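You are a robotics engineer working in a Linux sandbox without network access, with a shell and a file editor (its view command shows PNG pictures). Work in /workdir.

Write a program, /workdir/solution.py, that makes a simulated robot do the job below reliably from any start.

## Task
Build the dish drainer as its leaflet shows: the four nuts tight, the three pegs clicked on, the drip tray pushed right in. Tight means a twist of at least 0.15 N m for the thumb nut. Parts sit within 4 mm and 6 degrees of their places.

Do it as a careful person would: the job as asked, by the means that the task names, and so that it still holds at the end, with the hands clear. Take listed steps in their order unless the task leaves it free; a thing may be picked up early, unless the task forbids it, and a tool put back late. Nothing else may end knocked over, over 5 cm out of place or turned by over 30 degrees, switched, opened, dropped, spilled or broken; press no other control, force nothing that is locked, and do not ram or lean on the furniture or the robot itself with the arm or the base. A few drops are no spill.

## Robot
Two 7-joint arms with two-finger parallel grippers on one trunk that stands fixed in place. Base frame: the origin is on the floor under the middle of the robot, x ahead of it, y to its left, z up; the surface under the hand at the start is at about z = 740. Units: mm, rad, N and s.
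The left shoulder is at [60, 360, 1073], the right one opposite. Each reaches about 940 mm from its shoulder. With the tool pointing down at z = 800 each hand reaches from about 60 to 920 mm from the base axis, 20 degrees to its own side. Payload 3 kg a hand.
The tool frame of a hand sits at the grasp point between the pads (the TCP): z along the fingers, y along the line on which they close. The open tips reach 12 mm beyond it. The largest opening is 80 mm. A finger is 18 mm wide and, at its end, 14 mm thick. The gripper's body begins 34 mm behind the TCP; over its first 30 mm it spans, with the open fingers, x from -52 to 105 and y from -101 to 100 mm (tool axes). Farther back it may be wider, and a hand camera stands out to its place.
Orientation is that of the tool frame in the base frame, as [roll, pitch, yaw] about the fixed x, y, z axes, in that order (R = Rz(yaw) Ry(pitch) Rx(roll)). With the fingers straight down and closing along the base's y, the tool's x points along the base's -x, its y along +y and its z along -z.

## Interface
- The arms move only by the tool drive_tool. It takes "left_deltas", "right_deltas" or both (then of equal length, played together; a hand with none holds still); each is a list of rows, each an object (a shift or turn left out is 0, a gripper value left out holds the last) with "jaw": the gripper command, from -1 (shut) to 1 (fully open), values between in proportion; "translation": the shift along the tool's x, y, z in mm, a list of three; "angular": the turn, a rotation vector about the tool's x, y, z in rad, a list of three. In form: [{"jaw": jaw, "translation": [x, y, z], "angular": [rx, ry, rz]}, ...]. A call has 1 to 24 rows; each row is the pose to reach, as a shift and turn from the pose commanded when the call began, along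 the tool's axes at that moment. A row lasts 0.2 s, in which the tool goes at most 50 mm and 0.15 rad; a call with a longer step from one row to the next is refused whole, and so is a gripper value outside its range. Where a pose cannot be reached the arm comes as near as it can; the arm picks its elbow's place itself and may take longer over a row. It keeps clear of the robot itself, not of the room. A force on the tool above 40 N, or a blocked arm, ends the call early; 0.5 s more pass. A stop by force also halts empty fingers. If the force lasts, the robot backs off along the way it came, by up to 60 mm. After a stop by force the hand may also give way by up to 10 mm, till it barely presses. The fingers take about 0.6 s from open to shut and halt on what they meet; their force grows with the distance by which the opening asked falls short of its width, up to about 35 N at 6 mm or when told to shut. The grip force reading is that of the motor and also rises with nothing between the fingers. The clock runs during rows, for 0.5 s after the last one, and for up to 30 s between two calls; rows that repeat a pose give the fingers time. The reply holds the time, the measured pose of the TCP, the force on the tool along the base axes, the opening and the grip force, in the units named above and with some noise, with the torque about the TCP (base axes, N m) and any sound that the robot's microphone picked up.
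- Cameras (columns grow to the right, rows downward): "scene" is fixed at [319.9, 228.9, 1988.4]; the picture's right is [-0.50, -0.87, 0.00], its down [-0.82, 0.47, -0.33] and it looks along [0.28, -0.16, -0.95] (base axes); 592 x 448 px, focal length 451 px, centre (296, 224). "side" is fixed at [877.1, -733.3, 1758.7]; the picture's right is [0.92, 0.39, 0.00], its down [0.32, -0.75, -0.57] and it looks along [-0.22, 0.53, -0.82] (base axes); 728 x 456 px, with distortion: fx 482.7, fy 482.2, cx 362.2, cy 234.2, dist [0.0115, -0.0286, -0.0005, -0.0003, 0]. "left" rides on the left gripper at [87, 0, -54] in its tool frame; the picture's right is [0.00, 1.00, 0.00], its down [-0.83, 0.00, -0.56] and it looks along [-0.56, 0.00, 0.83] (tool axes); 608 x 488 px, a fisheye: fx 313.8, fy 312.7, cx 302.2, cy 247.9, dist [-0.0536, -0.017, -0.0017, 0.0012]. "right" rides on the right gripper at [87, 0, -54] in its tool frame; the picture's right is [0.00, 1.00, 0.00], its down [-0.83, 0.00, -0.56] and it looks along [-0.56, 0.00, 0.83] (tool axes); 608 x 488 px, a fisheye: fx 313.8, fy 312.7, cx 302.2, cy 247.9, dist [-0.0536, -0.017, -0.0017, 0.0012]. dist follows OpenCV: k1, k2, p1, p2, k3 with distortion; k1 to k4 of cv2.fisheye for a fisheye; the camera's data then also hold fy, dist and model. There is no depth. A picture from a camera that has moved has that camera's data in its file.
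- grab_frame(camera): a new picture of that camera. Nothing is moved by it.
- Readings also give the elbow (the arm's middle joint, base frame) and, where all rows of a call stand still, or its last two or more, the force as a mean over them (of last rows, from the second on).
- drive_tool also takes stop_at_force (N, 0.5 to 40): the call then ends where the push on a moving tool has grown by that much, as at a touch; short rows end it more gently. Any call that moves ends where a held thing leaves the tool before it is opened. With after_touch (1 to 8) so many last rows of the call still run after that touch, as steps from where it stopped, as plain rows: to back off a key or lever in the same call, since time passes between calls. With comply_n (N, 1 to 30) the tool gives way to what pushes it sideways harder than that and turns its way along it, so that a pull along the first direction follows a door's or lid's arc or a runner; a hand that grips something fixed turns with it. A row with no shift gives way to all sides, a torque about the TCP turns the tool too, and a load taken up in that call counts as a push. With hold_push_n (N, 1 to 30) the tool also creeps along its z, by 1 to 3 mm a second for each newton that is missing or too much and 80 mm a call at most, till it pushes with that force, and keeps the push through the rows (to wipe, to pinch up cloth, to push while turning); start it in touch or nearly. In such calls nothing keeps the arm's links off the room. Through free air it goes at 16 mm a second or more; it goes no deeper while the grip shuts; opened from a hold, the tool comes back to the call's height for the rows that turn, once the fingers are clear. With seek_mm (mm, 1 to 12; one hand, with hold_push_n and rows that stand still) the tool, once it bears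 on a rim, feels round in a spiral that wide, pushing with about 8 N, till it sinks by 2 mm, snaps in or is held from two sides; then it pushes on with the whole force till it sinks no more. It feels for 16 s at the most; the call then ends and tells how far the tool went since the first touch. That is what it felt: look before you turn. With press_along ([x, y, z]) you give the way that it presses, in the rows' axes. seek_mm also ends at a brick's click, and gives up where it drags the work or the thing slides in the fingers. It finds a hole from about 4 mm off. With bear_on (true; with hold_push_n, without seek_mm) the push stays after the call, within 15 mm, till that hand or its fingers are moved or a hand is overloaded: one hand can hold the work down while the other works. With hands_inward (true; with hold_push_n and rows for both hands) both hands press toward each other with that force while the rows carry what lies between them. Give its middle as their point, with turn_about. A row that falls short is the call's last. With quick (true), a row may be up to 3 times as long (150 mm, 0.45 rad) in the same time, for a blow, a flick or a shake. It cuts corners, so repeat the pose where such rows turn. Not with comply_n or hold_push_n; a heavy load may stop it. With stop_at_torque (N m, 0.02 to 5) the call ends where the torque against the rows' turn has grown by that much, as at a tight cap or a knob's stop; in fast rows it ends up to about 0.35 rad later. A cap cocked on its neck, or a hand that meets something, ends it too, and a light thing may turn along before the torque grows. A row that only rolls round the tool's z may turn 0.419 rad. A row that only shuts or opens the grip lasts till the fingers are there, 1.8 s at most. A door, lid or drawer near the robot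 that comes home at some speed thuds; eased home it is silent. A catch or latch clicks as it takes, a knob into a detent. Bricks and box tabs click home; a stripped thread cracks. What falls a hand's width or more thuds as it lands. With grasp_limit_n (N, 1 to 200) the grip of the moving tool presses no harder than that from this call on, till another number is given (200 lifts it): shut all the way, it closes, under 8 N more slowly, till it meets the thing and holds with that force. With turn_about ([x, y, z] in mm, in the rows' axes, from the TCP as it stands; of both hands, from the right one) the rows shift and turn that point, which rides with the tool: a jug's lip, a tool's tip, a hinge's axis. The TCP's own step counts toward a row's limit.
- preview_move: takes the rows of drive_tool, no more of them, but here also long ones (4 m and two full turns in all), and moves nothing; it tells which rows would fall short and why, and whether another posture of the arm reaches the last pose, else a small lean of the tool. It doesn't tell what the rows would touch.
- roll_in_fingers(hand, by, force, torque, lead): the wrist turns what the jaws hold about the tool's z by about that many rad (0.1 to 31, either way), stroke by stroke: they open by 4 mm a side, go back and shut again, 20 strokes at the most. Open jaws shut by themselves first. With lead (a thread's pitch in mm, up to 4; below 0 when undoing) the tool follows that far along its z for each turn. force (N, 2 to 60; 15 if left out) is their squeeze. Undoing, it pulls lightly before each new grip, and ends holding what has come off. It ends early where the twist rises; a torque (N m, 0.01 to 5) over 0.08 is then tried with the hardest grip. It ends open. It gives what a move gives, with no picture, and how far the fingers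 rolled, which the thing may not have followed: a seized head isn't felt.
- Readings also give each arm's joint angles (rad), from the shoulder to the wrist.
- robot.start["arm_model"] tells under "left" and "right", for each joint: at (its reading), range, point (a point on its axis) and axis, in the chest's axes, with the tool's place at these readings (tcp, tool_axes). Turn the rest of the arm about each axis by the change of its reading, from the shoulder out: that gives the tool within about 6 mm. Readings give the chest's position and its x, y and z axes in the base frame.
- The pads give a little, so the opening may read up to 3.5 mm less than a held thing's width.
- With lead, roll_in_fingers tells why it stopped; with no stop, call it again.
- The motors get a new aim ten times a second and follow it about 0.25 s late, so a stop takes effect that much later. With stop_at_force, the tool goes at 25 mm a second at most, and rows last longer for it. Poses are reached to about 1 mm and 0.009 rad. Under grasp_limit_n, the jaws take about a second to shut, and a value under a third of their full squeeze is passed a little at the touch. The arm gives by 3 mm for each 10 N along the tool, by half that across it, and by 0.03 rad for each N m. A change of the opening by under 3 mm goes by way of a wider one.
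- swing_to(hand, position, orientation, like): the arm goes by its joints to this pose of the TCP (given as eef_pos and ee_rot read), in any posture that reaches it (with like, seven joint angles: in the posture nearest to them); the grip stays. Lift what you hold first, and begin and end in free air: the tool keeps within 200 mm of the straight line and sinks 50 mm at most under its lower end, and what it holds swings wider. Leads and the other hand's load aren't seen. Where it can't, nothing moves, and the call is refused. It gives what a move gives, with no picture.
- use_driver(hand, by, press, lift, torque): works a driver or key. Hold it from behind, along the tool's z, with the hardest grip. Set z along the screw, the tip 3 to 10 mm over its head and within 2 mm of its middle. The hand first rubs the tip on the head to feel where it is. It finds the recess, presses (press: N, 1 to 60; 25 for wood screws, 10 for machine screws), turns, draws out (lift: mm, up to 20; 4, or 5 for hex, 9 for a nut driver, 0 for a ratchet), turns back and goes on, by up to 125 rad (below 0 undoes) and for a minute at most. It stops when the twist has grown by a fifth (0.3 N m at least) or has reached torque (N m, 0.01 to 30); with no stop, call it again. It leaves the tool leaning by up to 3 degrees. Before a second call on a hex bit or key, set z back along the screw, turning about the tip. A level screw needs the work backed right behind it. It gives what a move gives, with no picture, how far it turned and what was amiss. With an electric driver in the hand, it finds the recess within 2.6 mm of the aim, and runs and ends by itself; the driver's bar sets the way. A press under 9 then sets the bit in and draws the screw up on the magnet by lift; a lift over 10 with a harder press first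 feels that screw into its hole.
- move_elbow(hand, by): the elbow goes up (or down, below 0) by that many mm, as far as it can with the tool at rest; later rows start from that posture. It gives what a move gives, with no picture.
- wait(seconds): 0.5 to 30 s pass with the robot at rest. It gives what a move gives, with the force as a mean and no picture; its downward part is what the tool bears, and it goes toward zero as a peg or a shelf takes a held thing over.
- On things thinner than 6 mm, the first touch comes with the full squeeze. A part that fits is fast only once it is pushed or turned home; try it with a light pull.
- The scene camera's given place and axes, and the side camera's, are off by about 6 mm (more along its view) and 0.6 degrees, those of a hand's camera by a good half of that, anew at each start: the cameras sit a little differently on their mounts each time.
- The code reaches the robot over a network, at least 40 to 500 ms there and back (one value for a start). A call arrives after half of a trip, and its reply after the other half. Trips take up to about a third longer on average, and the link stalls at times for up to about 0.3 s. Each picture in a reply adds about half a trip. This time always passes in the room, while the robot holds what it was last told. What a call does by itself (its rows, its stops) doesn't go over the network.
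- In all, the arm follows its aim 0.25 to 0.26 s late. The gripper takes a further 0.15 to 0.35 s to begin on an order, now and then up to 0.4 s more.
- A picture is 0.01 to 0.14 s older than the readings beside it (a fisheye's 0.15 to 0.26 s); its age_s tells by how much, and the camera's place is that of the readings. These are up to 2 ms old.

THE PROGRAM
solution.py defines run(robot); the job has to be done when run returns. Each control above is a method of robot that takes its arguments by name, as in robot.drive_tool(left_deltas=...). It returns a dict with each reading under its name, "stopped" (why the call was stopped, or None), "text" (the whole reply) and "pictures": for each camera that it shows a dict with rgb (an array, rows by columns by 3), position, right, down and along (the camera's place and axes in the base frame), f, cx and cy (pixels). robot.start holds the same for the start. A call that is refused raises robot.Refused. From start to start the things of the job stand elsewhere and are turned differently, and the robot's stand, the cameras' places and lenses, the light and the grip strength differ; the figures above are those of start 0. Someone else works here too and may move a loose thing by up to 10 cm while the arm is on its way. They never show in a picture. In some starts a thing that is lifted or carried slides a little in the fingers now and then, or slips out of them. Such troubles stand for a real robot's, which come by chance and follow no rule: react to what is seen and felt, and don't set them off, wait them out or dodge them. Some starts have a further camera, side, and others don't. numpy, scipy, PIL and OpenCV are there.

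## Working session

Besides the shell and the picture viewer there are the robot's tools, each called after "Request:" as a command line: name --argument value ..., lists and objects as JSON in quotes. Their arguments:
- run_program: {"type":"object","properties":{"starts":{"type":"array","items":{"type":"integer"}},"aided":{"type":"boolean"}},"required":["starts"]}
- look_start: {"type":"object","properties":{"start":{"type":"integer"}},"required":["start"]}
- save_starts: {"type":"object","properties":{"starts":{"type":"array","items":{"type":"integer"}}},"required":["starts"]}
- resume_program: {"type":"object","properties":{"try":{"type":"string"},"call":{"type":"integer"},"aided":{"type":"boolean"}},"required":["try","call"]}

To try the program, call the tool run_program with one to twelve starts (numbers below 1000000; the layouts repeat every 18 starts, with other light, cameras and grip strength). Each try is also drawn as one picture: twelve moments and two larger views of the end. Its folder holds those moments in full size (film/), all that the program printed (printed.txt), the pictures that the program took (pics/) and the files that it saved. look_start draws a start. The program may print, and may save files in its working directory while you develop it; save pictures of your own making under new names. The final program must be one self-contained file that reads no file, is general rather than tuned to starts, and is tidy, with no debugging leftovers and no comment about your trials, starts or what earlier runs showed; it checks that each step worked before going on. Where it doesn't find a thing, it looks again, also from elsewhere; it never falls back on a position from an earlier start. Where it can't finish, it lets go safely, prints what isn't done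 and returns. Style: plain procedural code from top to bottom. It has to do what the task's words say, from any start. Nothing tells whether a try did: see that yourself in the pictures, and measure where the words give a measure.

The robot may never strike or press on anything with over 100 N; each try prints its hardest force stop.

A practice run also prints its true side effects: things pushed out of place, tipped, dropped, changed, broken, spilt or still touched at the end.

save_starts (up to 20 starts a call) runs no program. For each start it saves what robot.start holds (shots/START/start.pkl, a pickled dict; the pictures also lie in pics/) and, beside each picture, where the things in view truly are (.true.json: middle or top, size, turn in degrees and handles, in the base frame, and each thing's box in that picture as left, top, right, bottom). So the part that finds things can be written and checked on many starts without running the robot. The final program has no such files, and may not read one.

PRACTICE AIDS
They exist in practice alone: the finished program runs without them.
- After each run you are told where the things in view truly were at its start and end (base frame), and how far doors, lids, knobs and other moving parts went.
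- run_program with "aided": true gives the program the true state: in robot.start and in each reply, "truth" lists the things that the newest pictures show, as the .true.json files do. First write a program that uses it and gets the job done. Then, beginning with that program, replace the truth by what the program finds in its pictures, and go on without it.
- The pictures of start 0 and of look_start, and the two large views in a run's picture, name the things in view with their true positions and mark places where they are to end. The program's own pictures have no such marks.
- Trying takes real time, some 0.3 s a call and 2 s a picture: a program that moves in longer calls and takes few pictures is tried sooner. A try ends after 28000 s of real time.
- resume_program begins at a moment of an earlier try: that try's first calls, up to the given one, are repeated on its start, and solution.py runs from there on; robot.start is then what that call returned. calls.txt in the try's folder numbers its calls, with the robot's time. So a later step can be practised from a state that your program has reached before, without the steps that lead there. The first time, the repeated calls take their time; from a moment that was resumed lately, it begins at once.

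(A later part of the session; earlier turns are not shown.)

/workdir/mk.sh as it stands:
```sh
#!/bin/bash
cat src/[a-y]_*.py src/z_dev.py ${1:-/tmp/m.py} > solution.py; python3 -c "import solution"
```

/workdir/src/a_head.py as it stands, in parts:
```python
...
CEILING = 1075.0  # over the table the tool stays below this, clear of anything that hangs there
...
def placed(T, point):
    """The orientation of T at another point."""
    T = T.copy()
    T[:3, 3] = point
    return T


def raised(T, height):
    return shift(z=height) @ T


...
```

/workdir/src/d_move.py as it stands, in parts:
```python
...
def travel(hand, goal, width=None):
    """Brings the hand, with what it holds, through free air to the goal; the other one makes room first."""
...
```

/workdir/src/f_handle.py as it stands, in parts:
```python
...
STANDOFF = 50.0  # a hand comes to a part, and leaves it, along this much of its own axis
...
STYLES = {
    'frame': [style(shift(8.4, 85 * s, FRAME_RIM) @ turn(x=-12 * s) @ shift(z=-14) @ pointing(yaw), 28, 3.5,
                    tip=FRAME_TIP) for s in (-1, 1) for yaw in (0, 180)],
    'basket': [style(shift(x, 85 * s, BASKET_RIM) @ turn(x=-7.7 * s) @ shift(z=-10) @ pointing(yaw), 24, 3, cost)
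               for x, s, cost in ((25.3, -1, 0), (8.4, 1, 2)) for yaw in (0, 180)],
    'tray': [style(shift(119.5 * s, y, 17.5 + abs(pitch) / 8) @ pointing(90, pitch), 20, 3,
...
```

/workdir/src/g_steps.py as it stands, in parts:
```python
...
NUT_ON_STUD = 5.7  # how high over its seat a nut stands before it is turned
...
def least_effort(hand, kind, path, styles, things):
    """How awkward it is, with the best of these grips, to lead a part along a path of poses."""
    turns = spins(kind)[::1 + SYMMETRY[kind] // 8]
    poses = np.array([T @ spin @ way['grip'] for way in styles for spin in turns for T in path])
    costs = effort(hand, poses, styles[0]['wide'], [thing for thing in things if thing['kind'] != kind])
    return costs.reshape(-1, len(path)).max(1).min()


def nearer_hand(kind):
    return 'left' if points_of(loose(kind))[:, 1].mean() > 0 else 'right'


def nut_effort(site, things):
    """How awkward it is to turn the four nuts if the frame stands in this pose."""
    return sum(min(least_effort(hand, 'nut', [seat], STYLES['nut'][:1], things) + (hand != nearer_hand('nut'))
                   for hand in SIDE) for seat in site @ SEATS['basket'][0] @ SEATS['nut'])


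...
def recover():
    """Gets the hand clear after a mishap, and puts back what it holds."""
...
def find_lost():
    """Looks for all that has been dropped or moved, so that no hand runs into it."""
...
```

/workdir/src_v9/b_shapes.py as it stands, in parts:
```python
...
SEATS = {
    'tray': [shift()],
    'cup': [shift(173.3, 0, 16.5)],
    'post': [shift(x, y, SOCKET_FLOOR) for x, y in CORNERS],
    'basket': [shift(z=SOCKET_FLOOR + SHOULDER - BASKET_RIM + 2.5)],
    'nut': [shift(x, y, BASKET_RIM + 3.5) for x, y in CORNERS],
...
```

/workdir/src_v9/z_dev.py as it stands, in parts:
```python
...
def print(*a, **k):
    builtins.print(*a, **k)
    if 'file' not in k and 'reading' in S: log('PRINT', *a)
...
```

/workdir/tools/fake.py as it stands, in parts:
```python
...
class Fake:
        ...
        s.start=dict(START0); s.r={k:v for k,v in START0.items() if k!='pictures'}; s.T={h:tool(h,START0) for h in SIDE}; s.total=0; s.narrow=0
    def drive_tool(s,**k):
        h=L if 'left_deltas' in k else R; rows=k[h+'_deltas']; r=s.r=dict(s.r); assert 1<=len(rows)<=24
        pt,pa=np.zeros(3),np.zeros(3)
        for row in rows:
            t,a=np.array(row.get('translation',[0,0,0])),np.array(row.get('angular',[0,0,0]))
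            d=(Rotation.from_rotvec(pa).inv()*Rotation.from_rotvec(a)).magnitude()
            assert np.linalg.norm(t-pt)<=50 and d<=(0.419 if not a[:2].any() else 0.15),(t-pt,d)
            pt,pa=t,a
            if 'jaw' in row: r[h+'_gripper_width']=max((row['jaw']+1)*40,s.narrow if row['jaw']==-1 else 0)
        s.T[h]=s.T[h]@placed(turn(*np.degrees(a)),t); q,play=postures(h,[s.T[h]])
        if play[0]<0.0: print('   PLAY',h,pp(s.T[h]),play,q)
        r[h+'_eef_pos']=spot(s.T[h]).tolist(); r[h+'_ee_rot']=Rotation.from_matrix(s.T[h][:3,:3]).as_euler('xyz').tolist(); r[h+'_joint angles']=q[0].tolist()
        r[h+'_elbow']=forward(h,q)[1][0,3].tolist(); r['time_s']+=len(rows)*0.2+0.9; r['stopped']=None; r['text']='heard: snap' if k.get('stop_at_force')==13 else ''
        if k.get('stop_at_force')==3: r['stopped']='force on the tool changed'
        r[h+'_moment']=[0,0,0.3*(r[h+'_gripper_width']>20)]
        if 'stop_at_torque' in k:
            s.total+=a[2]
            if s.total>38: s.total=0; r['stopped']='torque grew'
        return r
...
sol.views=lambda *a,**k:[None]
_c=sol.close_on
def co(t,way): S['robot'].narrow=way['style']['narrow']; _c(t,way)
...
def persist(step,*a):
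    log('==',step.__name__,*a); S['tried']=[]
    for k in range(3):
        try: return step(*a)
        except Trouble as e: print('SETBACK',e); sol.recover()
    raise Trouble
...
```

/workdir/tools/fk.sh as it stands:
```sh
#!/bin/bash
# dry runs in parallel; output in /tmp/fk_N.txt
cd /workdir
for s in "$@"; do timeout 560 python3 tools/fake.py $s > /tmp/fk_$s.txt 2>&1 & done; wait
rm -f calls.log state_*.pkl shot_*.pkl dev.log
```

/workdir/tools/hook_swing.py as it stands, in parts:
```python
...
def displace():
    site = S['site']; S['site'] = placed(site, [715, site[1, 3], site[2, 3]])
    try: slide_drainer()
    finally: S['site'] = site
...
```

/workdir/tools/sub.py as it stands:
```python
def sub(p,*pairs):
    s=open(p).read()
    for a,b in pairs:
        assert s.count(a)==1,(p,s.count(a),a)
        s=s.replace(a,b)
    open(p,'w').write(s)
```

```bash
cd /workdir; python3 - <<'E'
import sys; sys.path.insert(0,'tools')
from sub import sub
sub('src/g_steps.py',("""    return sum(min(least_effort(hand, 'nut', [seat], STYLES['nut'][:1], things) + (hand != nearer_hand('nut'))
                   for hand in SIDE) for seat in site @ SEATS['basket'][0] @ SEATS['nut'])
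""","""    paths = [[seat, raised(seat, STANDOFF + NUT_ON_STUD)] for seat in site @ SEATS['basket'][0] @ SEATS['nut']]
    return sum(min(least_effort(hand, 'nut', path, STYLES['nut'][:1], things) + (hand != nearer_hand('nut'))
                   for hand in SIDE) for path in paths)
"""))
sub('tools/fake.py',("    def drive_tool(s,**k):","    def wait(s,**k): return s.r\n    def drive_tool(s,**k):"))
E
./mk.sh tools/hook_swing.py; tools/fk.sh 2 5; grep -A70 "== displace" /tmp/fk_2.txt | cut -c1-200; grep -A70 "== displace" /tmp/fk_5.txt | grep -v "drainer \|TEST weak\|regard" | cut -c1-200
```

```text
 323.9 #119  == displace
 323.9 #119  slide?
 323.9 #119    LOCATE DRAINER
 323.9 #119    drainer [0. 0. 0.] y0.0 t[0. 0.] 1
 333.3 #123    closed right frame cost 0.8 pitch 12 w 3.5 path 0
 341.2 #126    LOCATE DRAINER
 341.2 #126    drainer [0. 0. 0.] y0.0 t[0. 0.] 1
 341.2 #126  slid True [715. -42. 740.] y-90.0 t[0. 0.] nut effort 2.4749145883014947 2.474914588301672
 341.2 #126  == fit_part basket
 341.2 #126  located basket [866.5 381.4 748. ] y-87.0 t[0. 0.] 1.00 
 358.2 #132  closed left basket cost 0.5 pitch 8 w 3 path 0
 360.7 #133  regard [ 0.  0. -0.] r[-0. -0.  0.] 1.00 
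 370.4 #137  TEST weak 14 3
 371.9 #139  TEST weak 9 3
 373.4 #141  TEST weak 6 3
 374.9 #143  TEST weak 4 3
 374.9 #144  Traceback (most recent call last):
  File "/workdir/solution.py", line 2392, in hover
    raise Trouble('forced')
solution.Trouble: forced

During handling of the above exception, another exception occurred:

Traceback (most recent call last):
  File "/workdir/solution.py", line 2404, in build
    persist(displace); persist(fit_part, 'basket'); persist(fit_tray); persist(park)
                       ~~~~~~~^^^^^^^^^^^^^^^^^^^^
  File "/workdir/tools/fake.py", line 54, in persist
    try: return step(*a)
                ~~~~^^^^
  File "/workdir/solution.py", line 2091, in fit_part
    thing = next_mounted(kind)
  File "/workdir/solution.py", line 2083, in next_mounted
    mount(kind)
    ~~~~~^^^^^^
  File "/workdir/solution.py", line 2067, in mount
    goal = hover(base_of(kind), seat, ENTRY[kind] + (8 if kind == 'basket' else 20))
  File "/workdir/solution.py", line 2394, in hover
    if S['load']: call('wait', seconds=2); tell('swung')
                                           ~~~~^^^^^^^^^
  File "/workdir/solution.py", line 2378, in tell
    picture(S['hand']); log('TEST', tag, 'w', opening(S['hand']), [(t['name'], t['centre'], t['yaw'], t['tilt']) for t in S['truth'] if KIND.get(t['name']) in ('frame', 'basket')])
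                                                                                                                          ~^^^^^^^^^
KeyError: 'truth'

Traceback (most recent call last):
  File "/workdir/solution.py", line 2392, in hover
    raise Trouble('forced')
solution.Trouble: forced

During handling of the above exception, another exception occurred:

Traceback (most recent call last):
  File "/workdir/tools/fake.py", line 66, in <module>
    try: dry(st)
         ~~~^^^^
  File "/workdir/tools/fake.py", line 38, in dry
    build(); report()
    ~~~~~^^
  File "/workdir/solution.py", line 2404, in build
    persist(displace); persist(fit_part, 'basket'); persist(fit_tray); persist(park)
                       ~~~~~~~^^^^^^^^^^^^^^^^^^^^
  File "/workdir/tools/fake.py", line 54, in persist
    try: return step(*a)
                ~~~~^^^^
  File "/workdir/solution.py", line 2091, in fit_part
    thing = next_mounted(kind)
  File "/workdir/solution.py", line 2083, in next_mounted
    mount(kind)
    ~~~~~^^^^^^
  File "/workdir/solution.py", line 2067, in mount
 296.4 #108  == displace
  File "/workdir/solution.py", line 2392, in hover
    raise Trouble('forced')
solution.Trouble: forced

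During handling of the above exception, another exception occurred:

Traceback (most recent call last):
  File "/workdir/solution.py", line 2404, in build
    persist(displace); persist(fit_part, 'basket'); persist(fit_tray); persist(park)
                       ~~~~~~~^^^^^^^^^^^^^^^^^^^^
  File "/workdir/tools/fake.py", line 54, in persist
    try: return step(*a)
                ~~~~^^^^
  File "/workdir/solution.py", line 2091, in fit_part
    thing = next_mounted(kind)
  File "/workdir/solution.py", line 2083, in next_mounted
    mount(kind)
    ~~~~~^^^^^^
  File "/workdir/solution.py", line 2067, in mount
    goal = hover(base_of(kind), seat, ENTRY[kind] + (8 if kind == 'basket' else 20))
  File "/workdir/solution.py", line 2394, in hover
    if S['load']: call('wait', seconds=2); tell('swung')
                                           ~~~~^^^^^^^^^
  File "/workdir/solution.py", line 2378, in tell
    picture(S['hand']); log('TEST', tag, 'w', opening(S['hand']), [(t['name'], t['centre'], t['yaw'], t['tilt']) for t in S['truth'] if KIND.get(t['name']) in ('frame', 'basket')])
                                                                                                                          ~^^^^^^^^^
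KeyError: 'truth'

Traceback (most recent call last):
  File "/workdir/solution.py", line 2392, in hover
    raise Trouble('forced')
solution.Trouble: forced

During handling of the above exception, another exception occurred:

Traceback (most recent call last):
  File "/workdir/tools/fake.py", line 66, in <module>
    try: dry(st)
         ~~~^^^^
  File "/workdir/tools/fake.py", line 38, in dry
    build(); report()
    ~~~~~^^
  File "/workdir/solution.py", line 2404, in build
    persist(displace); persist(fit_part, 'basket'); persist(fit_tray); persist(park)
                       ~~~~~~~^^^^^^^^^^^^^^^^^^^^
  File "/workdir/tools/fake.py", line 54, in persist
    try: return step(*a)
                ~~~~^^^^
  File "/workdir/solution.py", line 2091, in fit_part
    thing = next_mounted(kind)
  File "/workdir/solution.py", line 2083, in next_mounted
    mount(kind)
    ~~~~~^^^^^^
  File "/workdir/solution.py", line 2067, in mount
```

```bash
cd /workdir; sed -i "s/for t in S\['truth'\] if KIND/for t in S.get('truth', []) if KIND/; s/\[715, site/[735, site/" tools/hook_swing.py; python3 - <<'E'
import sys; sys.path.insert(0,'tools')
from sub import sub
sub('tools/fake.py',("print('SETBACK',e); sol.recover()","print('SETBACK',e); sol.recover(); sol.find_lost()"),("_c=sol.close_on","sol.find_again=lambda t:t.update(lost=False)\n_c=sol.close_on"))
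E
./mk.sh tools/hook_swing.py; tools/fk.sh 2 10; for k in 2 10; do grep -A90 "== displace" /tmp/fk_$k.txt | grep -v "drainer \|TEST weak\|regard" | cut -c1-160 | head -40; done
```

```text
 323.9 #119  == displace
 323.9 #119  slide?
 323.9 #119    LOCATE DRAINER
 333.3 #123    closed right frame cost 0.7 pitch 12 w 3.5 path 0
 342.2 #126    LOCATE DRAINER
 342.2 #126  slid True [735. -42. 740.] y-90.0 t[0. 0.] nut effort inf inf
 342.2 #126  == fit_part basket
 342.2 #126  slide?
 342.2 #126    LOCATE DRAINER
 347.7 #129    closed right frame cost 0.7 pitch 12 w 3.5 path 0
 356.6 #132    LOCATE DRAINER
 356.6 #132  slid True [670. -42. 740.] y-90.0 t[0. 0.] nut effort 1.0 1.0
 356.6 #132  located basket [866.5 381.4 748. ] y-87.0 t[0. 0.] 1.00 
 373.8 #138  closed left basket cost 0.5 pitch 8 w 3 path 0
 390.5 #150  TEST swung w 3 []
SETBACK forced
 390.5 #150  RECOVER
 402.8 #153  Traceback (most recent call last):
  File "/workdir/tools/fake.py", line 55, in persist
    try: return step(*a)
                ~~~~^^^^
  File "/workdir/solution.py", line 2091, in fit_part
    thing = next_mounted(kind)
  File "/workdir/solution.py", line 2083, in next_mounted
    mount(kind)
    ~~~~~^^^^^^
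  File "/workdir/solution.py", line 2067, in mount
    goal = hover(base_of(kind), seat, ENTRY[kind] + (8 if kind == 'basket' else 20))
  File "/workdir/solution.py", line 2392, in hover
    raise Trouble('forced')
solution.Trouble: forced

During handling of the above exception, another exception occurred:

Traceback (most recent call last):
  File "/workdir/solution.py", line 2404, in build
    persist(displace); persist(fit_part, 'basket'); persist(fit_tray); persist(park)
                       ~~~~~~~^^^^^^^^^^^^^^^^^^^^
  File "/workdir/tools/fake.py", line 56, in persist
    except Trouble as e: print('SETBACK',e); sol.recover(); sol.find_lost()
SETBACK forced
 352.1 #136  RECOVER
 364.4 #139  Traceback (most recent call last):
  File "/workdir/tools/fake.py", line 55, in persist
    try: return step(*a)
                ~~~~^^^^
  File "/workdir/solution.py", line 2091, in fit_part
    thing = next_mounted(kind)
  File "/workdir/solution.py", line 2083, in next_mounted
    mount(kind)
    ~~~~~^^^^^^
  File "/workdir/solution.py", line 2067, in mount
    goal = hover(base_of(kind), seat, ENTRY[kind] + (8 if kind == 'basket' else 20))
  File "/workdir/solution.py", line 2392, in hover
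    raise Trouble('forced')
solution.Trouble: forced

During handling of the above exception, another exception occurred:

Traceback (most recent call last):
  File "/workdir/solution.py", line 2404, in build
    persist(displace); persist(fit_part, 'basket'); persist(fit_tray); persist(park)
                       ~~~~~~~^^^^^^^^^^^^^^^^^^^^
  File "/workdir/tools/fake.py", line 56, in persist
    except Trouble as e: print('SETBACK',e); sol.recover(); sol.find_lost()
                                             ~~~~~~~~~~~^^
  File "/workdir/solution.py", line 2310, in g
    try: r = f(*a, **k)
             ~^^^^^^^^^
  File "/workdir/solution.py", line 2194, in recover
```

```bash
cd /workdir; tail -n 14 /tmp/fk_2.txt; tail -n 8 /tmp/fk_10.txt
```

```text
    try: r = f(*a, **k)
             ~^^^^^^^^^
  File "/workdir/solution.py", line 2194, in recover
    lay_back()
    ~~~~~~~~^^
  File "/workdir/solution.py", line 1611, in lay_back
    travel(hand, raised(poses[0], 25))
    ~~~~~~^^^^^^^^^^^^^^^^^^^^^^^^^^^^
  File "/workdir/solution.py", line 725, in travel
    raise Trouble('there is no free way for the %s hand' % hand)
solution.Trouble: there is no free way for the left hand

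FAILED 2
###### cpu 38.98535680770874 sim 402.80000000000007
    travel(hand, raised(poses[0], 25))
    ~~~~~~^^^^^^^^^^^^^^^^^^^^^^^^^^^^
  File "/workdir/solution.py", line 725, in travel
    raise Trouble('there is no free way for the %s hand' % hand)
solution.Trouble: there is no free way for the left hand

FAILED 10
###### cpu 48.91218018531799 sim 364.4
```

```bash
cd /workdir; python3 - <<'E'
import sys; sys.path.insert(0,'tools')
from sub import sub
sub('src/f_handle.py',("""    travel(hand, raised(poses[0], 25))
""","""    travel(hand, placed(poses[0], [stages[-1][0, 3], poses[0][1, 3], CEILING]))
    travel(hand, raised(poses[0], 25))
"""))
E
./mk.sh tools/hook_swing.py; tools/fk.sh 2 10; for k in 2 10; do grep -A190 "== fit_part basket" /tmp/fk_$k.txt | grep -v "drainer \|TEST weak\|regard" | cut -c1-160 | tail -n 32; done
```

```text
    mount(kind)
    ~~~~~^^^^^^
  File "/workdir/solution.py", line 2068, in mount
    goal = hover(base_of(kind), seat, ENTRY[kind] + (8 if kind == 'basket' else 20))
  File "/workdir/solution.py", line 2393, in hover
    raise Trouble('forced')
solution.Trouble: forced

During handling of the above exception, another exception occurred:

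Traceback (most recent call last):
  File "/workdir/solution.py", line 2405, in build
    persist(displace); persist(fit_part, 'basket'); persist(fit_tray); persist(park)
                       ~~~~~~~^^^^^^^^^^^^^^^^^^^^
  File "/workdir/tools/fake.py", line 56, in persist
    except Trouble as e: print('SETBACK',e); sol.recover(); sol.find_lost()
                                             ~~~~~~~~~~~^^
  File "/workdir/solution.py", line 2311, in g
    try: r = f(*a, **k)
             ~^^^^^^^^^
  File "/workdir/solution.py", line 2195, in recover
    lay_back()
    ~~~~~~~~^^
  File "/workdir/solution.py", line 1612, in lay_back
    travel(hand, raised(poses[0], 25))
    ~~~~~~^^^^^^^^^^^^^^^^^^^^^^^^^^^^
  File "/workdir/solution.py", line 725, in travel
    raise Trouble('there is no free way for the %s hand' % hand)
solution.Trouble: there is no free way for the left hand

FAILED 2
###### cpu 34.56146788597107 sim 409.0000000000001
 325.8 #120  == fit_part basket
 325.8 #120  located basket [663.5 499.3 748. ] y-88.0 t[0. 0.] 1.00 
 335.6 #124  closed left basket cost 0.3 pitch 8 w 3 path 0
 352.1 #136  TEST swung w 3 []
SETBACK forced
 352.1 #136  RECOVER
 384.0 #145    TEST before release w 3 []
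 387.8 #147  LOCATE DRAINER
 387.8 #147  located basket [593.5 499.3 748. ] y-88.0 t[0. 0.] 1.00 
 393.3 #150  closed left basket cost 0.3 pitch 8 w 3 path 0
 404.7 #161  TEST swung w 3 []
SETBACK forced
 404.7 #161  RECOVER
 421.2 #166    TEST before release w 3 []
 425.0 #168  LOCATE DRAINER
 425.0 #168  located basket [523.5 499.3 748. ] y-88.0 t[0. 0.] 1.00 
 432.5 #171  closed left basket cost 2.9 pitch 8 w 3 path 0
 449.5 #177  lowered [-0. -0. -4.] y0.0 t[0. 0.] [ 0.  -0.3 -1.2] False
 454.4 #180  on seat basket [0. 0. 0.] y0.0 t[0. 0.] 
 454.4 #180  == fit_tray
 454.4 #180  on seat tray [0. 1. 0.] y0.0 t[0. 0.] 
 454.4 #180  == park
Not done: 1 x cup, 4 x nut, 3 x peg.
 460.6 #182  PRINT Not done: 1 x cup, 4 x nut, 3 x peg.
###### cpu 46.24051880836487 sim 460.60000000000014
```

```bash
cd /workdir; cat src/f_handle.py
```

```text
# ---------------------------------------------------------------- taking parts and setting them down

# How firmly a part is taken to keep its place in the fingers, along and about the tool's axes; and, if it
# slides down or swings under its weight, along and about those of the base.
HELD_FAST, HELD_LOOSELY = np.array([40, 10, 40, 10, 40, 10]), np.array([15, 15, 0.3, 2, 2, 10])
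# A part that takes more force than this (N) to lift is caught on something.
LIFTING_FORCE = {'frame': 20, 'basket': 12, 'tray': 8, 'cup': 6, 'post': 5, 'nut': 5, 'peg': 5}
SPARE_GROUND = np.array([540.0, -300.0])  # parts are set aside as near to this spot as there is room
STANDOFF = 50.0  # a hand comes to a part, and leaves it, along this much of its own axis
HANGING = 80.0  # degrees; so steeply the basket hangs from its rim once it has swung down
FRAME_TIP = 35.0  # degrees; held out level, the frame's weight would lever the fingers open


def tipping(hold, angle, height):
    """The turn that raises the held side of the frame by this angle, about its far side at this height."""
    side = np.sign(hold[1, 3])
    hinge = shift(0, -97 * side, height)
    return hinge @ turn(x=side * angle) @ inv(hinge)


def style(hold, wide, narrow, cost=0.0, skew=0, tip=0):
    """A way to hold a part: the tool's pose in its axes, the opening before and after, and how much it
    is disliked.  With a skew the hand comes rolled by that, and the part swings into line as the fingers shut.
    With a tip the part is tipped by that as it is lifted."""
    return {'grip': hold, 'reach': hold @ turn(x=skew), 'carry': tipping(hold, tip, FRAME_RIM) @ hold,
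            'wide': wide, 'narrow': narrow, 'cost': cost + abs(skew) / 12}


def grips_at(point, back, pitches, wide, narrow, cost=0.0, yaws=(0,), skews=(0,)):
    """Grips at a point of an upright part, pitched either way, with the tool so far back from there."""
    return [style(shift(*point) @ pointing(yaw, pitch) @ shift(z=-back), wide, narrow, cost + abs(pitch) / 40, skew)
            for pitch in np.union1d(pitches, np.negative(pitches)) for yaw in yaws for skew in skews]


STYLES = {
    'frame': [style(shift(8.4, 85 * s, FRAME_RIM) @ turn(x=-12 * s) @ shift(z=-14) @ pointing(yaw), 28, 3.5,
                    tip=FRAME_TIP) for s in (-1, 1) for yaw in (0, 180)],
    'basket': [style(shift(x, 85 * s, BASKET_RIM) @ turn(x=-7.7 * s) @ shift(z=-10) @ pointing(yaw), 24, 3, cost)
               for x, s, cost in ((25.3, -1, 0), (8.4, 1, 2)) for yaw in (0, 180)],
    'tray': [style(shift(119.5 * s, y, 17.5 + abs(pitch) / 8) @ pointing(90, pitch), 20, 3,
                   abs(y + 30) / 100 + abs(pitch) / 30)
             for s in (-1, 1) for y in (-50, -30, -10) for pitch in (-18, 0, 18)]
            + [style(shift(x, -83.5, 17.5) @ pointing(yaw), 18, 3, 0.4 + abs(x) / 100)
               for x in (-55, 0, 55) for yaw in (0, 180)],
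    'cup': [way for y, z in ((0, 88), (-20, 88), (20, 88), (-28, 92), (28, 92))
            for way in grips_at((0, y, z), 0, (0, 12, 19, 26, 38), 76, 56, abs(y) / 50 + (z - 88) / 8, (90,))]
           + [way for x in (0, -11, 11) for way in grips_at((x, 41, 93), 0, (0, 25), 22, 2, 2, (0, 180), (0, -14, 14))]
           + grips_at((0, 41, 93), 0, (45,), 22, 2, 3, (0, 180)),
    'post': grips_at((0, 0, 140), 0, (0, 15, 28, 40), 36, 12)
            + [way for z, back, pitch in ((130, 12, 55), (130, 10.5, 70), (130, 8, 90), (95, 10.5, 70), (95, 8, 90),
                                          (60, 8, 90), (30, 8, 90), (12, 8, 90), (15, 10.5, 110), (15, 12, 125),
                                          (143, 8, 90))
               for way in grips_at((0, 0, z), back, (pitch,), 26, 12, 1 + abs(130 - z) / 50)],
    'peg': grips_at((0, 0, 44), 0, (0, 15, 30), 34, 12) + grips_at((0, 0, 14), 6, (65, 75, 90), 38, 21, 1),
    'nut': grips_at((0, 0, 8.5), 6, (0,), 42, 25) + grips_at((0, 0, 11), 8, (0, 12, 22, 32, 42, 52, 65), 40, 25, 1.5)
           + grips_at((0, 0, 8.5), 6, (75, 90), 40, 25, 1.5) + grips_at((0, 0, 7.5), 8, (133, 138), 40, 25, 1.5),
}
FRAME_SLIDE = [style(way['grip'], way['wide'], way['narrow']) for way in STYLES['frame']]
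# The tray is pushed by its handle with the leading edges of both fingertips.
TRAY_PUSH = [style(shift(*TRAY_HANDLE) @ pointing(yaw, pitch) @ shift(9 * np.sign(pitch), 0, -12), 16, 16)
             for yaw, pitch in ((90, 17), (90, 24), (90, 32), (270, -9), (270, -18), (270, -28))]
# The poses of the fingertips that push a fallen post, over the ground beside it.
FINGERTIPS = np.array([shift(z=15 + abs(pitch) / 7.5) @ pointing(yaw, pitch)
                       for yaw in range(0, 360, 30) for pitch in (0, -15, 15, -30)])


def spins(kind):
    """The turns about its own axis that leave a part looking the same."""
    return np.array([turn(z=360 * k / SYMMETRY[kind]) for k in range(SYMMETRY[kind])])


def reaching(hand, poses, width, things, rise):
    """How awkward it is to bring the hand to each of these poses, and to raise it from there."""
    costs = effort(hand, poses, width, things)
    for stage in (poses @ shift(z=-STANDOFF), raised(poses, rise)):
        usable = np.isfinite(costs)
        if usable.any():
            costs[usable] = np.maximum(costs[usable], effort(hand, stage[usable], width, things))
    return costs


def plan(thing, paths, styles=None, lifted=True, things=None):
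    """The easiest way to grip a part and lead it along one of these paths of poses, or None."""
    kind, things, best = thing['kind'], things or others(thing), {'cost': np.inf}
    routes = np.array([np.array(path) @ spin for path in paths for spin in spins(kind)])
    for way in sorted(styles or STYLES[kind], key=lambda way: way['cost']):
        for hand in SIDE:
            cost = way['cost'] + 0.2 * (hand != S['hand']) + 2 * max(S['tried'].count((hand, id(way))) - 1, 0)
            if cost >= best['cost']:
                continue
            poses = thing['pose'] @ spins(kind) @ way['reach']
            taking = reaching(hand, poses, way['wide'], things, lifted * lift(kind))
            if cost + taking.min() >= best['cost']:
                continue
            poses = routes @ way['grip']
            poses[:, -1] = routes[:, -1] @ way['carry']
            leading = effort(hand, poses.reshape(-1, 4, 4), way['wide'], things).reshape(len(routes), -1).max(1)
            inward = spot(S['frame']['pose']) - poses[:, 0, :3, 3]
            leading += 0.25 * (1 + np.sum(poses[:, 0, :3, 0] * inward, 1) / np.linalg.norm(inward, axis=1))
            cost += taking.min() + leading.min()
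            if cost < best['cost']:
                path, spin = divmod(leading.argmin(), SYMMETRY[kind])
                best = {'cost': cost, 'hand': hand, 'style': way, 'from': thing['pose'] @ spins(kind)[taking.argmin()],
                        'path': path, 'spin': spins(kind)[spin]}
    return best if 'hand' in best else None


def lift(kind):
    """How far a part is raised before it is carried anywhere."""
    return max(45, ENTRY[kind] + 25)


def close_on(thing, way):
    """Brings the hand round a part, if that is still where it was seen, and shuts it."""
    hand, kind, wide = way['hand'], thing['kind'], way['style']['wide']
    target = way['from'] @ way['style']['reach']
    S['tried'].append((hand, id(way['style'])))
    travel(hand, target @ shift(z=-STANDOFF), wide)
    pics = unhidden([picture(hand)], thing)
    T = fit(pics, kind, thing['pose'], (0, 1), (9, 5, 3, 2), stiffness=2)
    if 'seat' not in thing and (agreement(pics, kind, T, 3.5) < 0.45 or apart(T, thing['pose'])[0] > 5):
        raise Trouble('the %s is no longer where it was seen' % kind)
    if move(hand, target, stride=12, rest=1, stop_at_force=8) and apart(tool(hand), target)[0] > 6:
        raise Trouble('the fingers met something on their way to the %s' % kind)
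    if not S['reading']['stopped']:
        settle(hand, target, within=0.5)
    if force(hand)[2] > 2.5:
        move(hand, raised(aim(hand), force(hand)[2] / 3), rest=2)
    narrow, spare = way['style']['narrow'], 1.5 if 'seat' in thing else 4
    if grip(hand, 0, grasp_limit_n=200) or not max(narrow / 3, narrow - 3) < opening(hand) < narrow + spare:
        grip(hand, wide)
        thing.pop('seat', None)
        raise Trouble('the fingers did not get the %s' % kind)
    miss = inv(target) @ tool(hand)
    thing.update(pose=way['from'], home=way['from'], style=way['style'], hangs=False,
                 grip=way['style']['grip'] @ shift(*spot(miss) * [1, 0, 1]) @ turn(y=np.degrees(rotvec(miss)[1])))


def take(thing, paths):
    """Picks a part up in such a way that it can go along one of the paths.  Gives that way, or None."""
    locate(thing)
    way = plan(thing, paths)
    if way:
        close_on(thing, way)
        S['load'], kind, hand, start = thing, thing['kind'], way['hand'], aim(way['hand'])
        aloft = raised(start @ inv(way['style']['grip']) @ way['style']['carry'], lift(kind))
        if move(hand, aloft, stride=12, rest=1, stop_at_force=LIFTING_FORCE[kind]):
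            move(hand, start, stride=5, rest=1, stop_at_force=15)
            release()
            raise Trouble('the %s is caught on something' % kind)
        regard()
    return way


def regard(margin=0.15):
    """Notes how the load really sits in the fingers.  That it has slid or swung is believed if this
    fits the picture better by the margin.  Gives the picture."""
    hand, load = S['hand'], S['load']
    kind, pics = load['kind'], [picture(hand)]
    at = pics[0]['tool']
    expected = at @ inv(load['grip'])
    T = fit(pics, kind, expected, ANY_WAY, (3, 2, 2), stiffness=HELD_FAST, about=at)
    share = agreement(pics, kind, T) + margin * (0.3 if kind == 'post' else 1)
    slides = [raised(T, -drop) for drop in (0, 4, 9, -5)]
    swings = [at @ turn(size * x, size * y) @ inv(load['grip'])
              for size in range(5, 35, 5) for x, y in ((1, 0), (0, 1), (-1, 0), (0, -1))]
    for k, guess in enumerate(slides + swings):
        if k >= len(slides) and (share > VERY_SURE or kind in ('nut', 'peg')):
            break
        guess = fit(pics, kind, guess, ANY_WAY, (10, 6, 4, 3, 2, 2), stiffness=HELD_LOOSELY, about=shift(*spot(at)))
        doubt = (kind == 'post') * max(apart(guess, expected)[1] - 5, 0) / 120  # a post is seen along its length
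        if agreement(pics, kind, guess) > max(share + doubt, SURE):
            T, share = guess, agreement(pics, kind, guess) - doubt
    load.update(pose=T, grip=inv(T) @ at)
    return pics


def height_over(goal):
    return S['load']['pose'][2, 3] - goal[2, 3]


def lower(goal, entry):
    """Lets the load down toward its goal, well aimed from this height on.  Tells whether it has come to bear."""
    hand, G = S['hand'], S['load']['grip']
    above = raised(goal, entry + 4) @ G
    if move(hand, above, stride=8, rest=1, stop_at_force=5):
        return True
    settle(hand, above, within=0.35, point=spot(inv(G)))
    return bool(move(hand, raised(aim(hand), -entry - 8), stride=3, rest=2, stop_at_force=4))


def sink(goal):
    """Lowers the load into what guides it, feeling round for the opening if need be.  Tells whether it is in."""
    hand, kind = S['hand'], S['load']['kind']
    if not lower(goal, ENTRY[kind]) and not move(hand, raised(aim(hand), -6), stride=2, rest=2, stop_at_force=4):
        return False
    if ON_RIM[kind] < height_over(goal) < ENTRY[kind] + 8:
        drive(hand, [aim(hand)] * 2, hold_push_n=5, seek_mm=4, press_along=(-tool(hand)[2, :3]).tolist())
    if height_over(goal) > GUIDED[kind] or kind == 'basket':
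        regard(margin=0)
    return height_over(goal) < GUIDED[kind] and (kind != 'basket' or lean(S['load']['pose']) < 1.5)


def let_go(thing):
    """Opens the hand and draws it back."""
    hand, S['load'] = S['hand'], None
    grip(hand, thing['style']['wide'])
    move(hand, aim(hand) @ shift(z=-STANDOFF), stride=15)


def release():
    let_go(S['load'])


def laying(goal, angle, drag):
    """The tool poses that lower a load, which is tipped by this angle, about its far side till it is level.
    That side is drawn along by so much, because it would jam if it were pushed."""
    hold = S['load']['style']['grip']
    return [goal @ shift(0, -share * drag * np.sign(hold[1, 3]), 3 * share - 3) @ tipping(hold, share * angle, 0)
            @ between(hold, S['load']['grip'], share) for share in np.linspace(1, 0, 21)]


def stand_frame(goal):
    """Lowers the frame onto its far feet, and then about these till it stands."""
    regard()
    hand, poses = S['hand'], laying(goal, lean(S['load']['pose']), 8.5)
    if not move(hand, poses[0], stride=8, stop_at_force=15):
        drive(hand, poses + [poses[-1]] * 2, stop_at_force=15)
    if apart(tool(hand), poses[-1])[0] > 20:
        raise Trouble('the frame has come down on something')


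def lay_back():
    """Lifts a basket that hangs from the fingers clear of the posts, and lays it down just before its old place."""
    hand, basket, hold = S['hand'], S['load'], S['load']['style']['grip']
    side = np.sign(hold[1, 3])
    rim = shift(0, 85 * side, BASKET_RIM)
    basket['grip'] = rim @ turn(x=-side * HANGING) @ inv(rim) @ hold
    stages = [placed(aim(hand), [*spot(aim(hand))[:2], CEILING])]
    if trial(hand, stages, 40, drainer(), basket)[1][0] < 25:
        rise = 65 * (stages[0][0, 3] < OPEN_SKY)
        stages = [shift(x, 0, z) @ stages[0] for x, z in ((0, rise), (-110, rise), (-110, 0))]
    if any(move(hand, T, stride=10, stop_at_force=LIFTING_FORCE['basket']) for T in stages):
        raise Trouble('the basket is caught on something')
    goal = shift(x=-70) @ basket['home']
    poses = laying(goal, HANGING, 35)
    travel(hand, placed(poses[0], [stages[-1][0, 3], poses[0][1, 3], CEILING]))
    travel(hand, raised(poses[0], 25))
    if not move(hand, poses[0], stride=8, stop_at_force=10):
        drive(hand, poses, stop_at_force=10)
    release()
    basket.update(pose=goal, lost=True)
    doubt_drainer()


def put_down(goal):
    """Sets the load down where nothing has to fit, or a post into a holder."""
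    load = S['load']
    G = load['style']['carry'] if load['kind'] == 'frame' else load['grip']
    travel(S['hand'], raised(goal, lift(load['kind'])) @ G)
    if load['kind'] == 'frame':
        stand_frame(goal)
    elif load['kind'] == 'post' and lean(goal) < TOPPLED:
        regard()
        sink(goal)
    else:
        lower(goal, 3)
    release()
    load['pose'] = goal


def least_under(values, points):
    """For each cell of a map, its least value under these points when they are shifted there."""
    kernel = np.zeros((71, 71), np.uint8)
    kernel[tuple(np.round(points[:, :2] / CELL).astype(int).T + 35)] = 1
    return cv2.erode(np.float32(values), kernel)


def free_places(thing):
    """Poses on bare, flat ground in which a small part is out of the way and easy to reach."""
    kind, places = thing['kind'], []
    site = area(*[apply(S['site'], block(*box)) for box in SITE if loose('tray')])
    fallen = footprints([post for post in fallen_posts() if post is not thing])
    room = np.min([distance_from(footprints(others(thing))), distance_from(site) - 40, distance_from(fallen) - 90], 0)
    levels = S['off_boards'] < -5, (S['off_boards'] > 15) & (S['off_table'] < 15)
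    rest = placed(thing['pose'] if lean(thing['pose']) > 60 else turn(z=heading(thing['pose'])), [0, 0, 0])
    if kind == 'post':
        rest = turn(y=90)
    elif lean(rest) > 135:  # what is upside down is tipped till it settles on its side
        rest = turn(y=105)
    rest = shift(*-apply(rest, MIDDLE[kind])[:2], -apply(rest, cloud(kind))[:, 2].min()) @ rest
    for yaw in range(0, 360, 45 if lean(rest) > 60 or kind == 'cup' else 360):
        points = apply(turn(z=yaw) @ rest, cloud(kind))
        flat, gap = np.any([least_under(level, points) for level in levels], 0), least_under(room, points)
        score = np.minimum(gap, 60) - np.linalg.norm(GRID - SPARE_GROUND, axis=2) / 10
        score[~flat | (gap <= 25)] = -np.inf
        for _ in range(5):
            if score.max() > -np.inf:
                xy = GRID[np.unravel_index(score.argmax(), MAP)]
                places.append(shift(*xy, ground(xy)) @ turn(z=yaw) @ rest)
                score[np.linalg.norm(GRID - xy, axis=2) < np.abs(points[:, :2]).max() + 40] = -np.inf
    return places


def empty_holders():
    return [holder['pose'] for holder in loose('holder')
            if all(apart(holder['pose'], post['pose'])[0] > 20 for post in loose('post'))]


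def set_aside(thing, paths=()):
    """Moves a small part to a free place (a fallen post best into a holder) from which it can go along one of
    these paths, if any are given.  Tells whether there was a way to."""
    for places in (empty_holders() * (thing['kind'] == 'post'), free_places(thing)):
        places = [T for T in places if not paths or plan(dict(thing, pose=T), paths, things=others(thing))]
        way = places and take(thing, [[place, raised(place, lift(thing['kind']))] for place in places])
        if way:
            put_down(places[way['path']] @ way['spin'])
            return True
    return False


def pushes(post):
    """The ways to push a fallen post, on its side or an end, as far as it meets no thing, step or edge.
    Each is the place of touch, facing along the push, and the post's poses at every 15 mm."""
    flat = min(post['pose'] @ spins('post') @ turn(y=-90) @ shift(SHOULDER / 2, 0, -6), key=lean)
    flat, points, obstacles = placed(turn(z=heading(flat)), spot(flat)), points_of([post]), points_of(others(post))
    levers = [(0, 1e6)] + [(s * y, -s * pivot) for s in (-1, 1) for y, pivot in ((40, 100), (65, 105), (65, 150))]
    touches = [(flat @ turn(z=yaw) @ shift(-6, y), pivot) for yaw in (90, -90) for y, pivot in levers]
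    touches += [(flat @ shift(-SHOULDER / 2), 1e6), (flat @ shift(STUD_TOP - SHOULDER / 2) @ turn(z=180), 1e6)]
    gap, floor = min(cdist(points, obstacles).min() - 1, 4), ground(points).max()
    for touch, pivot in touches:
        poses, axis = [], touch @ shift(y=pivot)
        for far in np.arange(15, min(abs(pivot), 160), 15):
            T = axis @ turn(z=np.degrees(np.arctan(far / pivot))) @ inv(axis) @ post['pose']
            points = apply(T, cloud('post'))
            blocked = cdist(points, obstacles).min() < gap or ground(points).max() > floor
            if blocked or on_map('off_table', points).max() > 40:
                break
            poses.append(T)
        yield touch, poses


def straddling(pose, things):
    """How awkward it is to pick up a post that lies in this pose."""
    poses = np.array([pose @ spin @ way['grip'] for way in STYLES['post'] for spin in spins('post')])
    poses = poses[poses[:, 2, 2] < -0.7]
    return min(reaching(hand, poses, 34, things, lift('post')).min() for hand in SIDE)


def plan_push(post):
    """The easiest push that brings a fallen post to where a hand can straddle it better, or None."""
    things, best = others(post), {'cost': np.inf}
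    fixed = others(post, *loose('nut', 'peg'))
    wanted = straddling(post['pose'], fixed) - 0.8
    for touch, poses in pushes(post):
        for hand in SIDE:
            costs = reaching(hand, touch @ shift(-21) @ FINGERTIPS, 0, things, 0)
            for k, pose in enumerate(poses):
                usable, ends = costs < best['cost'], touch @ shift(15 * k + 6) @ FINGERTIPS
                if not usable.any():
                    break
                costs[usable] = np.maximum(costs[usable], effort(hand, ends[usable], 0, things))
                ease = straddling(pose, fixed)
                cost = costs.min() + k / 10 + 3 * ease
                if ease < wanted and cost < best['cost']:
                    best = {'cost': cost, 'hand': hand, 'pose': pose,
                            'from': touch @ shift(-21) @ FINGERTIPS[costs.argmin()], 'to': ends[costs.argmin()]}
    return best if 'hand' in best else None


def rake(post):
    """Pushes a post that lies flat clear with the shut fingertips.  Tells whether there was a way to."""
    way = lies_flat(post['pose']) and plan_push(post)
    if way:
        hand = way['hand']
        travel(hand, way['from'] @ shift(z=-STANDOFF), 0)
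        if not move(hand, way['from'], stride=8, rest=1, stop_at_force=4):
            move(hand, way['to'], stride=5, rest=1, stop_at_force=4)
            post['pose'] = way['pose']
        move(hand, aim(hand) @ shift(z=-STANDOFF), stride=15)
    return bool(way)


def can_slide(step, things, gap):
    """Whether the drainer can be shifted by this step on the bare table, and keeps this gap to the things."""
    feet, body = (S['frame']['pose'] @ SEATS['post'])[:, :3, 3] + step, points_of(drainer())
    return (on_map('off_boards', feet).min() > 18 and on_map('off_table', feet).max() < -10
            and all(cdist(body + part, points_of(things)).min() > gap for part in np.linspace(step, step / 10, 10)))


def plan_slide(post):
    """The shortest free shift of the drainer, never away from its tray, that gives a hand room at a fallen post."""
    frame, things = S['frame']['pose'], others(post, *drainer())
    fixed = [thing for thing in things if thing['kind'] not in ('nut', 'peg')]
    wanted = min(straddling(post['pose'], fixed + drainer()) - 0.8, straddling(post['pose'], fixed) + 0.5)
    gap = np.clip(cdist(points_of(drainer()), points_of([post])).min() - 1, 1, 4)
    for offset in sorted(product(range(-90, 91, 15), range(-160, -19, 20)), key=np.linalg.norm):
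        step = frame[:3, :2] @ offset
        moved = [dict(thing, pose=shift(*step) @ thing['pose']) for thing in drainer()]
        if (can_slide(step, [post], gap) and straddling(post['pose'], fixed + moved) < wanted
                and can_slide(step, things, 6)):
            return shift(*step)
    return None


def plan_return():
    """The longest free shift of the drainer back toward its site, or None."""
    steps = np.outer([1, 0.8, 0.6, 0.4], (spot(S['site']) - spot(S['frame']['pose'])) * [1, 1, 0])
    return next((shift(*step) for step in steps if can_slide(step, others(*drainer()), 6)), None)


def slide_drainer(post=None):
    """Draws the drainer by its rim away from a fallen post, or else back to its site.  Tells whether it could."""
    frame = S['frame']
    locate_drainer()
    change = plan_slide(post) if post else plan_return()
    way = change is not None and plan(frame, [[change @ frame['pose']]], FRAME_SLIDE, lifted=False)
    if way:
        close_on(frame, way)
        hand, start = way['hand'], tool(way['hand'])
        move(hand, change @ aim(hand), stride=4, rest=1, stop_at_force=20)
        shift_drainer(shift(*(spot(tool(hand)) - spot(start))[:2]))
        let_go(frame)
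        locate_drainer()
    return bool(way)


def make_room(thing, paths=()):
    """Sets a part aside, or gets it clear if it is a post, or else sets aside the nearest of those that crowd it."""
    crowd = [other for other in nearest_to(thing, 'nut', 'peg', 'cup')
             if 0 < np.linalg.norm(middle(other) - middle(thing)) < 170]
    return (set_aside(thing, paths) or thing['kind'] == 'post' and (rake(thing) or slide_drainer(thing))
            or any(set_aside(other) for other in crowd[:3]))


def hover(base, seat, height):
    """Holds the load this high over its seat on the base, with a fresh look at both.  Gives the seat's pose."""
    hand, load, kind, checked = S['hand'], S['load'], S['load']['kind'], False
    for _ in range(5):
        target = raised(base['pose'] @ seat, height) @ load['grip']
        if apart(tool(hand), target)[0] > 20:
            travel(hand, target)
        else:
            move(hand, target, stride=8, swing=3, rest=2)
        pics = regard()
        if kind != 'nut' and agreement(pics, kind, load['pose'], 2.5) < (SURE if kind == 'post' else 0.35):
            raise Trouble('the %s is not seen well enough in the fingers' % kind)
        if not follow_drainer(pics) and not checked:
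            checked = locate_drainer()
        if coincide(raised(base['pose'] @ seat, height), load['pose'], 3, 1.5):
            return base['pose'] @ seat
    raise Trouble('the %s cannot be lined up with its place' % kind)
```

```bash
cd /workdir; cat tools/hook_swing.py; cat tools/fk.sh; cat mk.sh
```

```text
wrapped('slide_drainer', lambda *a: log('slide?'), lambda r, *a: log('slid', r, pp(S['frame']['pose']), 'nut effort', nut_effort(S['frame']['pose'], []), nut_effort(S['site'], [])), nest=True)
wrapped('find_again', None, lambda r, t: log('again', t['kind'], pp(t['pose']), true_near(t)))
def tell(tag):
    picture(S['hand']); log('TEST', tag, 'w', opening(S['hand']), [(t['name'], t['centre'], t['yaw'], t['tilt']) for t in S.get('truth', []) if KIND.get(t['name']) in ('frame', 'basket')])
_hover0, _release0 = hover, release
def release():
    if S['load']['hangs']: tell('before release')
    _release0()
def hover(base, seat, height):
    if S['load']['kind'] == 'basket' and S.setdefault('swings', 0) < 2:
        S['swings'] += 1; hand = S['hand']
        place = raised(base['pose'] @ seat @ shift(y=-28), height + 10) if S['swings'] == 1 else raised(S['load']['home'], 190)
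        travel(hand, place @ S['load']['grip'])
        try:
            for n in (14, 9, 6, 4):
                grip(hand, 0, grasp_limit_n=n); call('wait', seconds=1); log('TEST weak', n, opening(hand))
            S['load']['hangs'] = True
            raise Trouble('forced')
        finally:
            if S['load']: call('wait', seconds=2); tell('swung')
    return _hover0(base, seat, height)
def displace():
    site = S['site']; S['site'] = placed(site, [735, site[1, 3], site[2, 3]])
    try: slide_drainer()
    finally: S['site'] = site
def build():
    try:
        persist(survey); persist(place_frame); persist(fit_tray)
        for _ in range(4): persist(fit_part, 'post')
        persist(displace); persist(fit_part, 'basket'); persist(fit_tray); persist(park)
    except Exception:
        log(traceback.format_exc()); raise
#!/bin/bash
# dry runs in parallel; output in /tmp/fk_N.txt
cd /workdir
for s in "$@"; do timeout 560 python3 tools/fake.py $s > /tmp/fk_$s.txt 2>&1 & done; wait
rm -f calls.log state_*.pkl shot_*.pkl dev.log
#!/bin/bash
cat src/[a-y]_*.py src/z_dev.py ${1:-/tmp/m.py} > solution.py; python3 -c "import solution"
```

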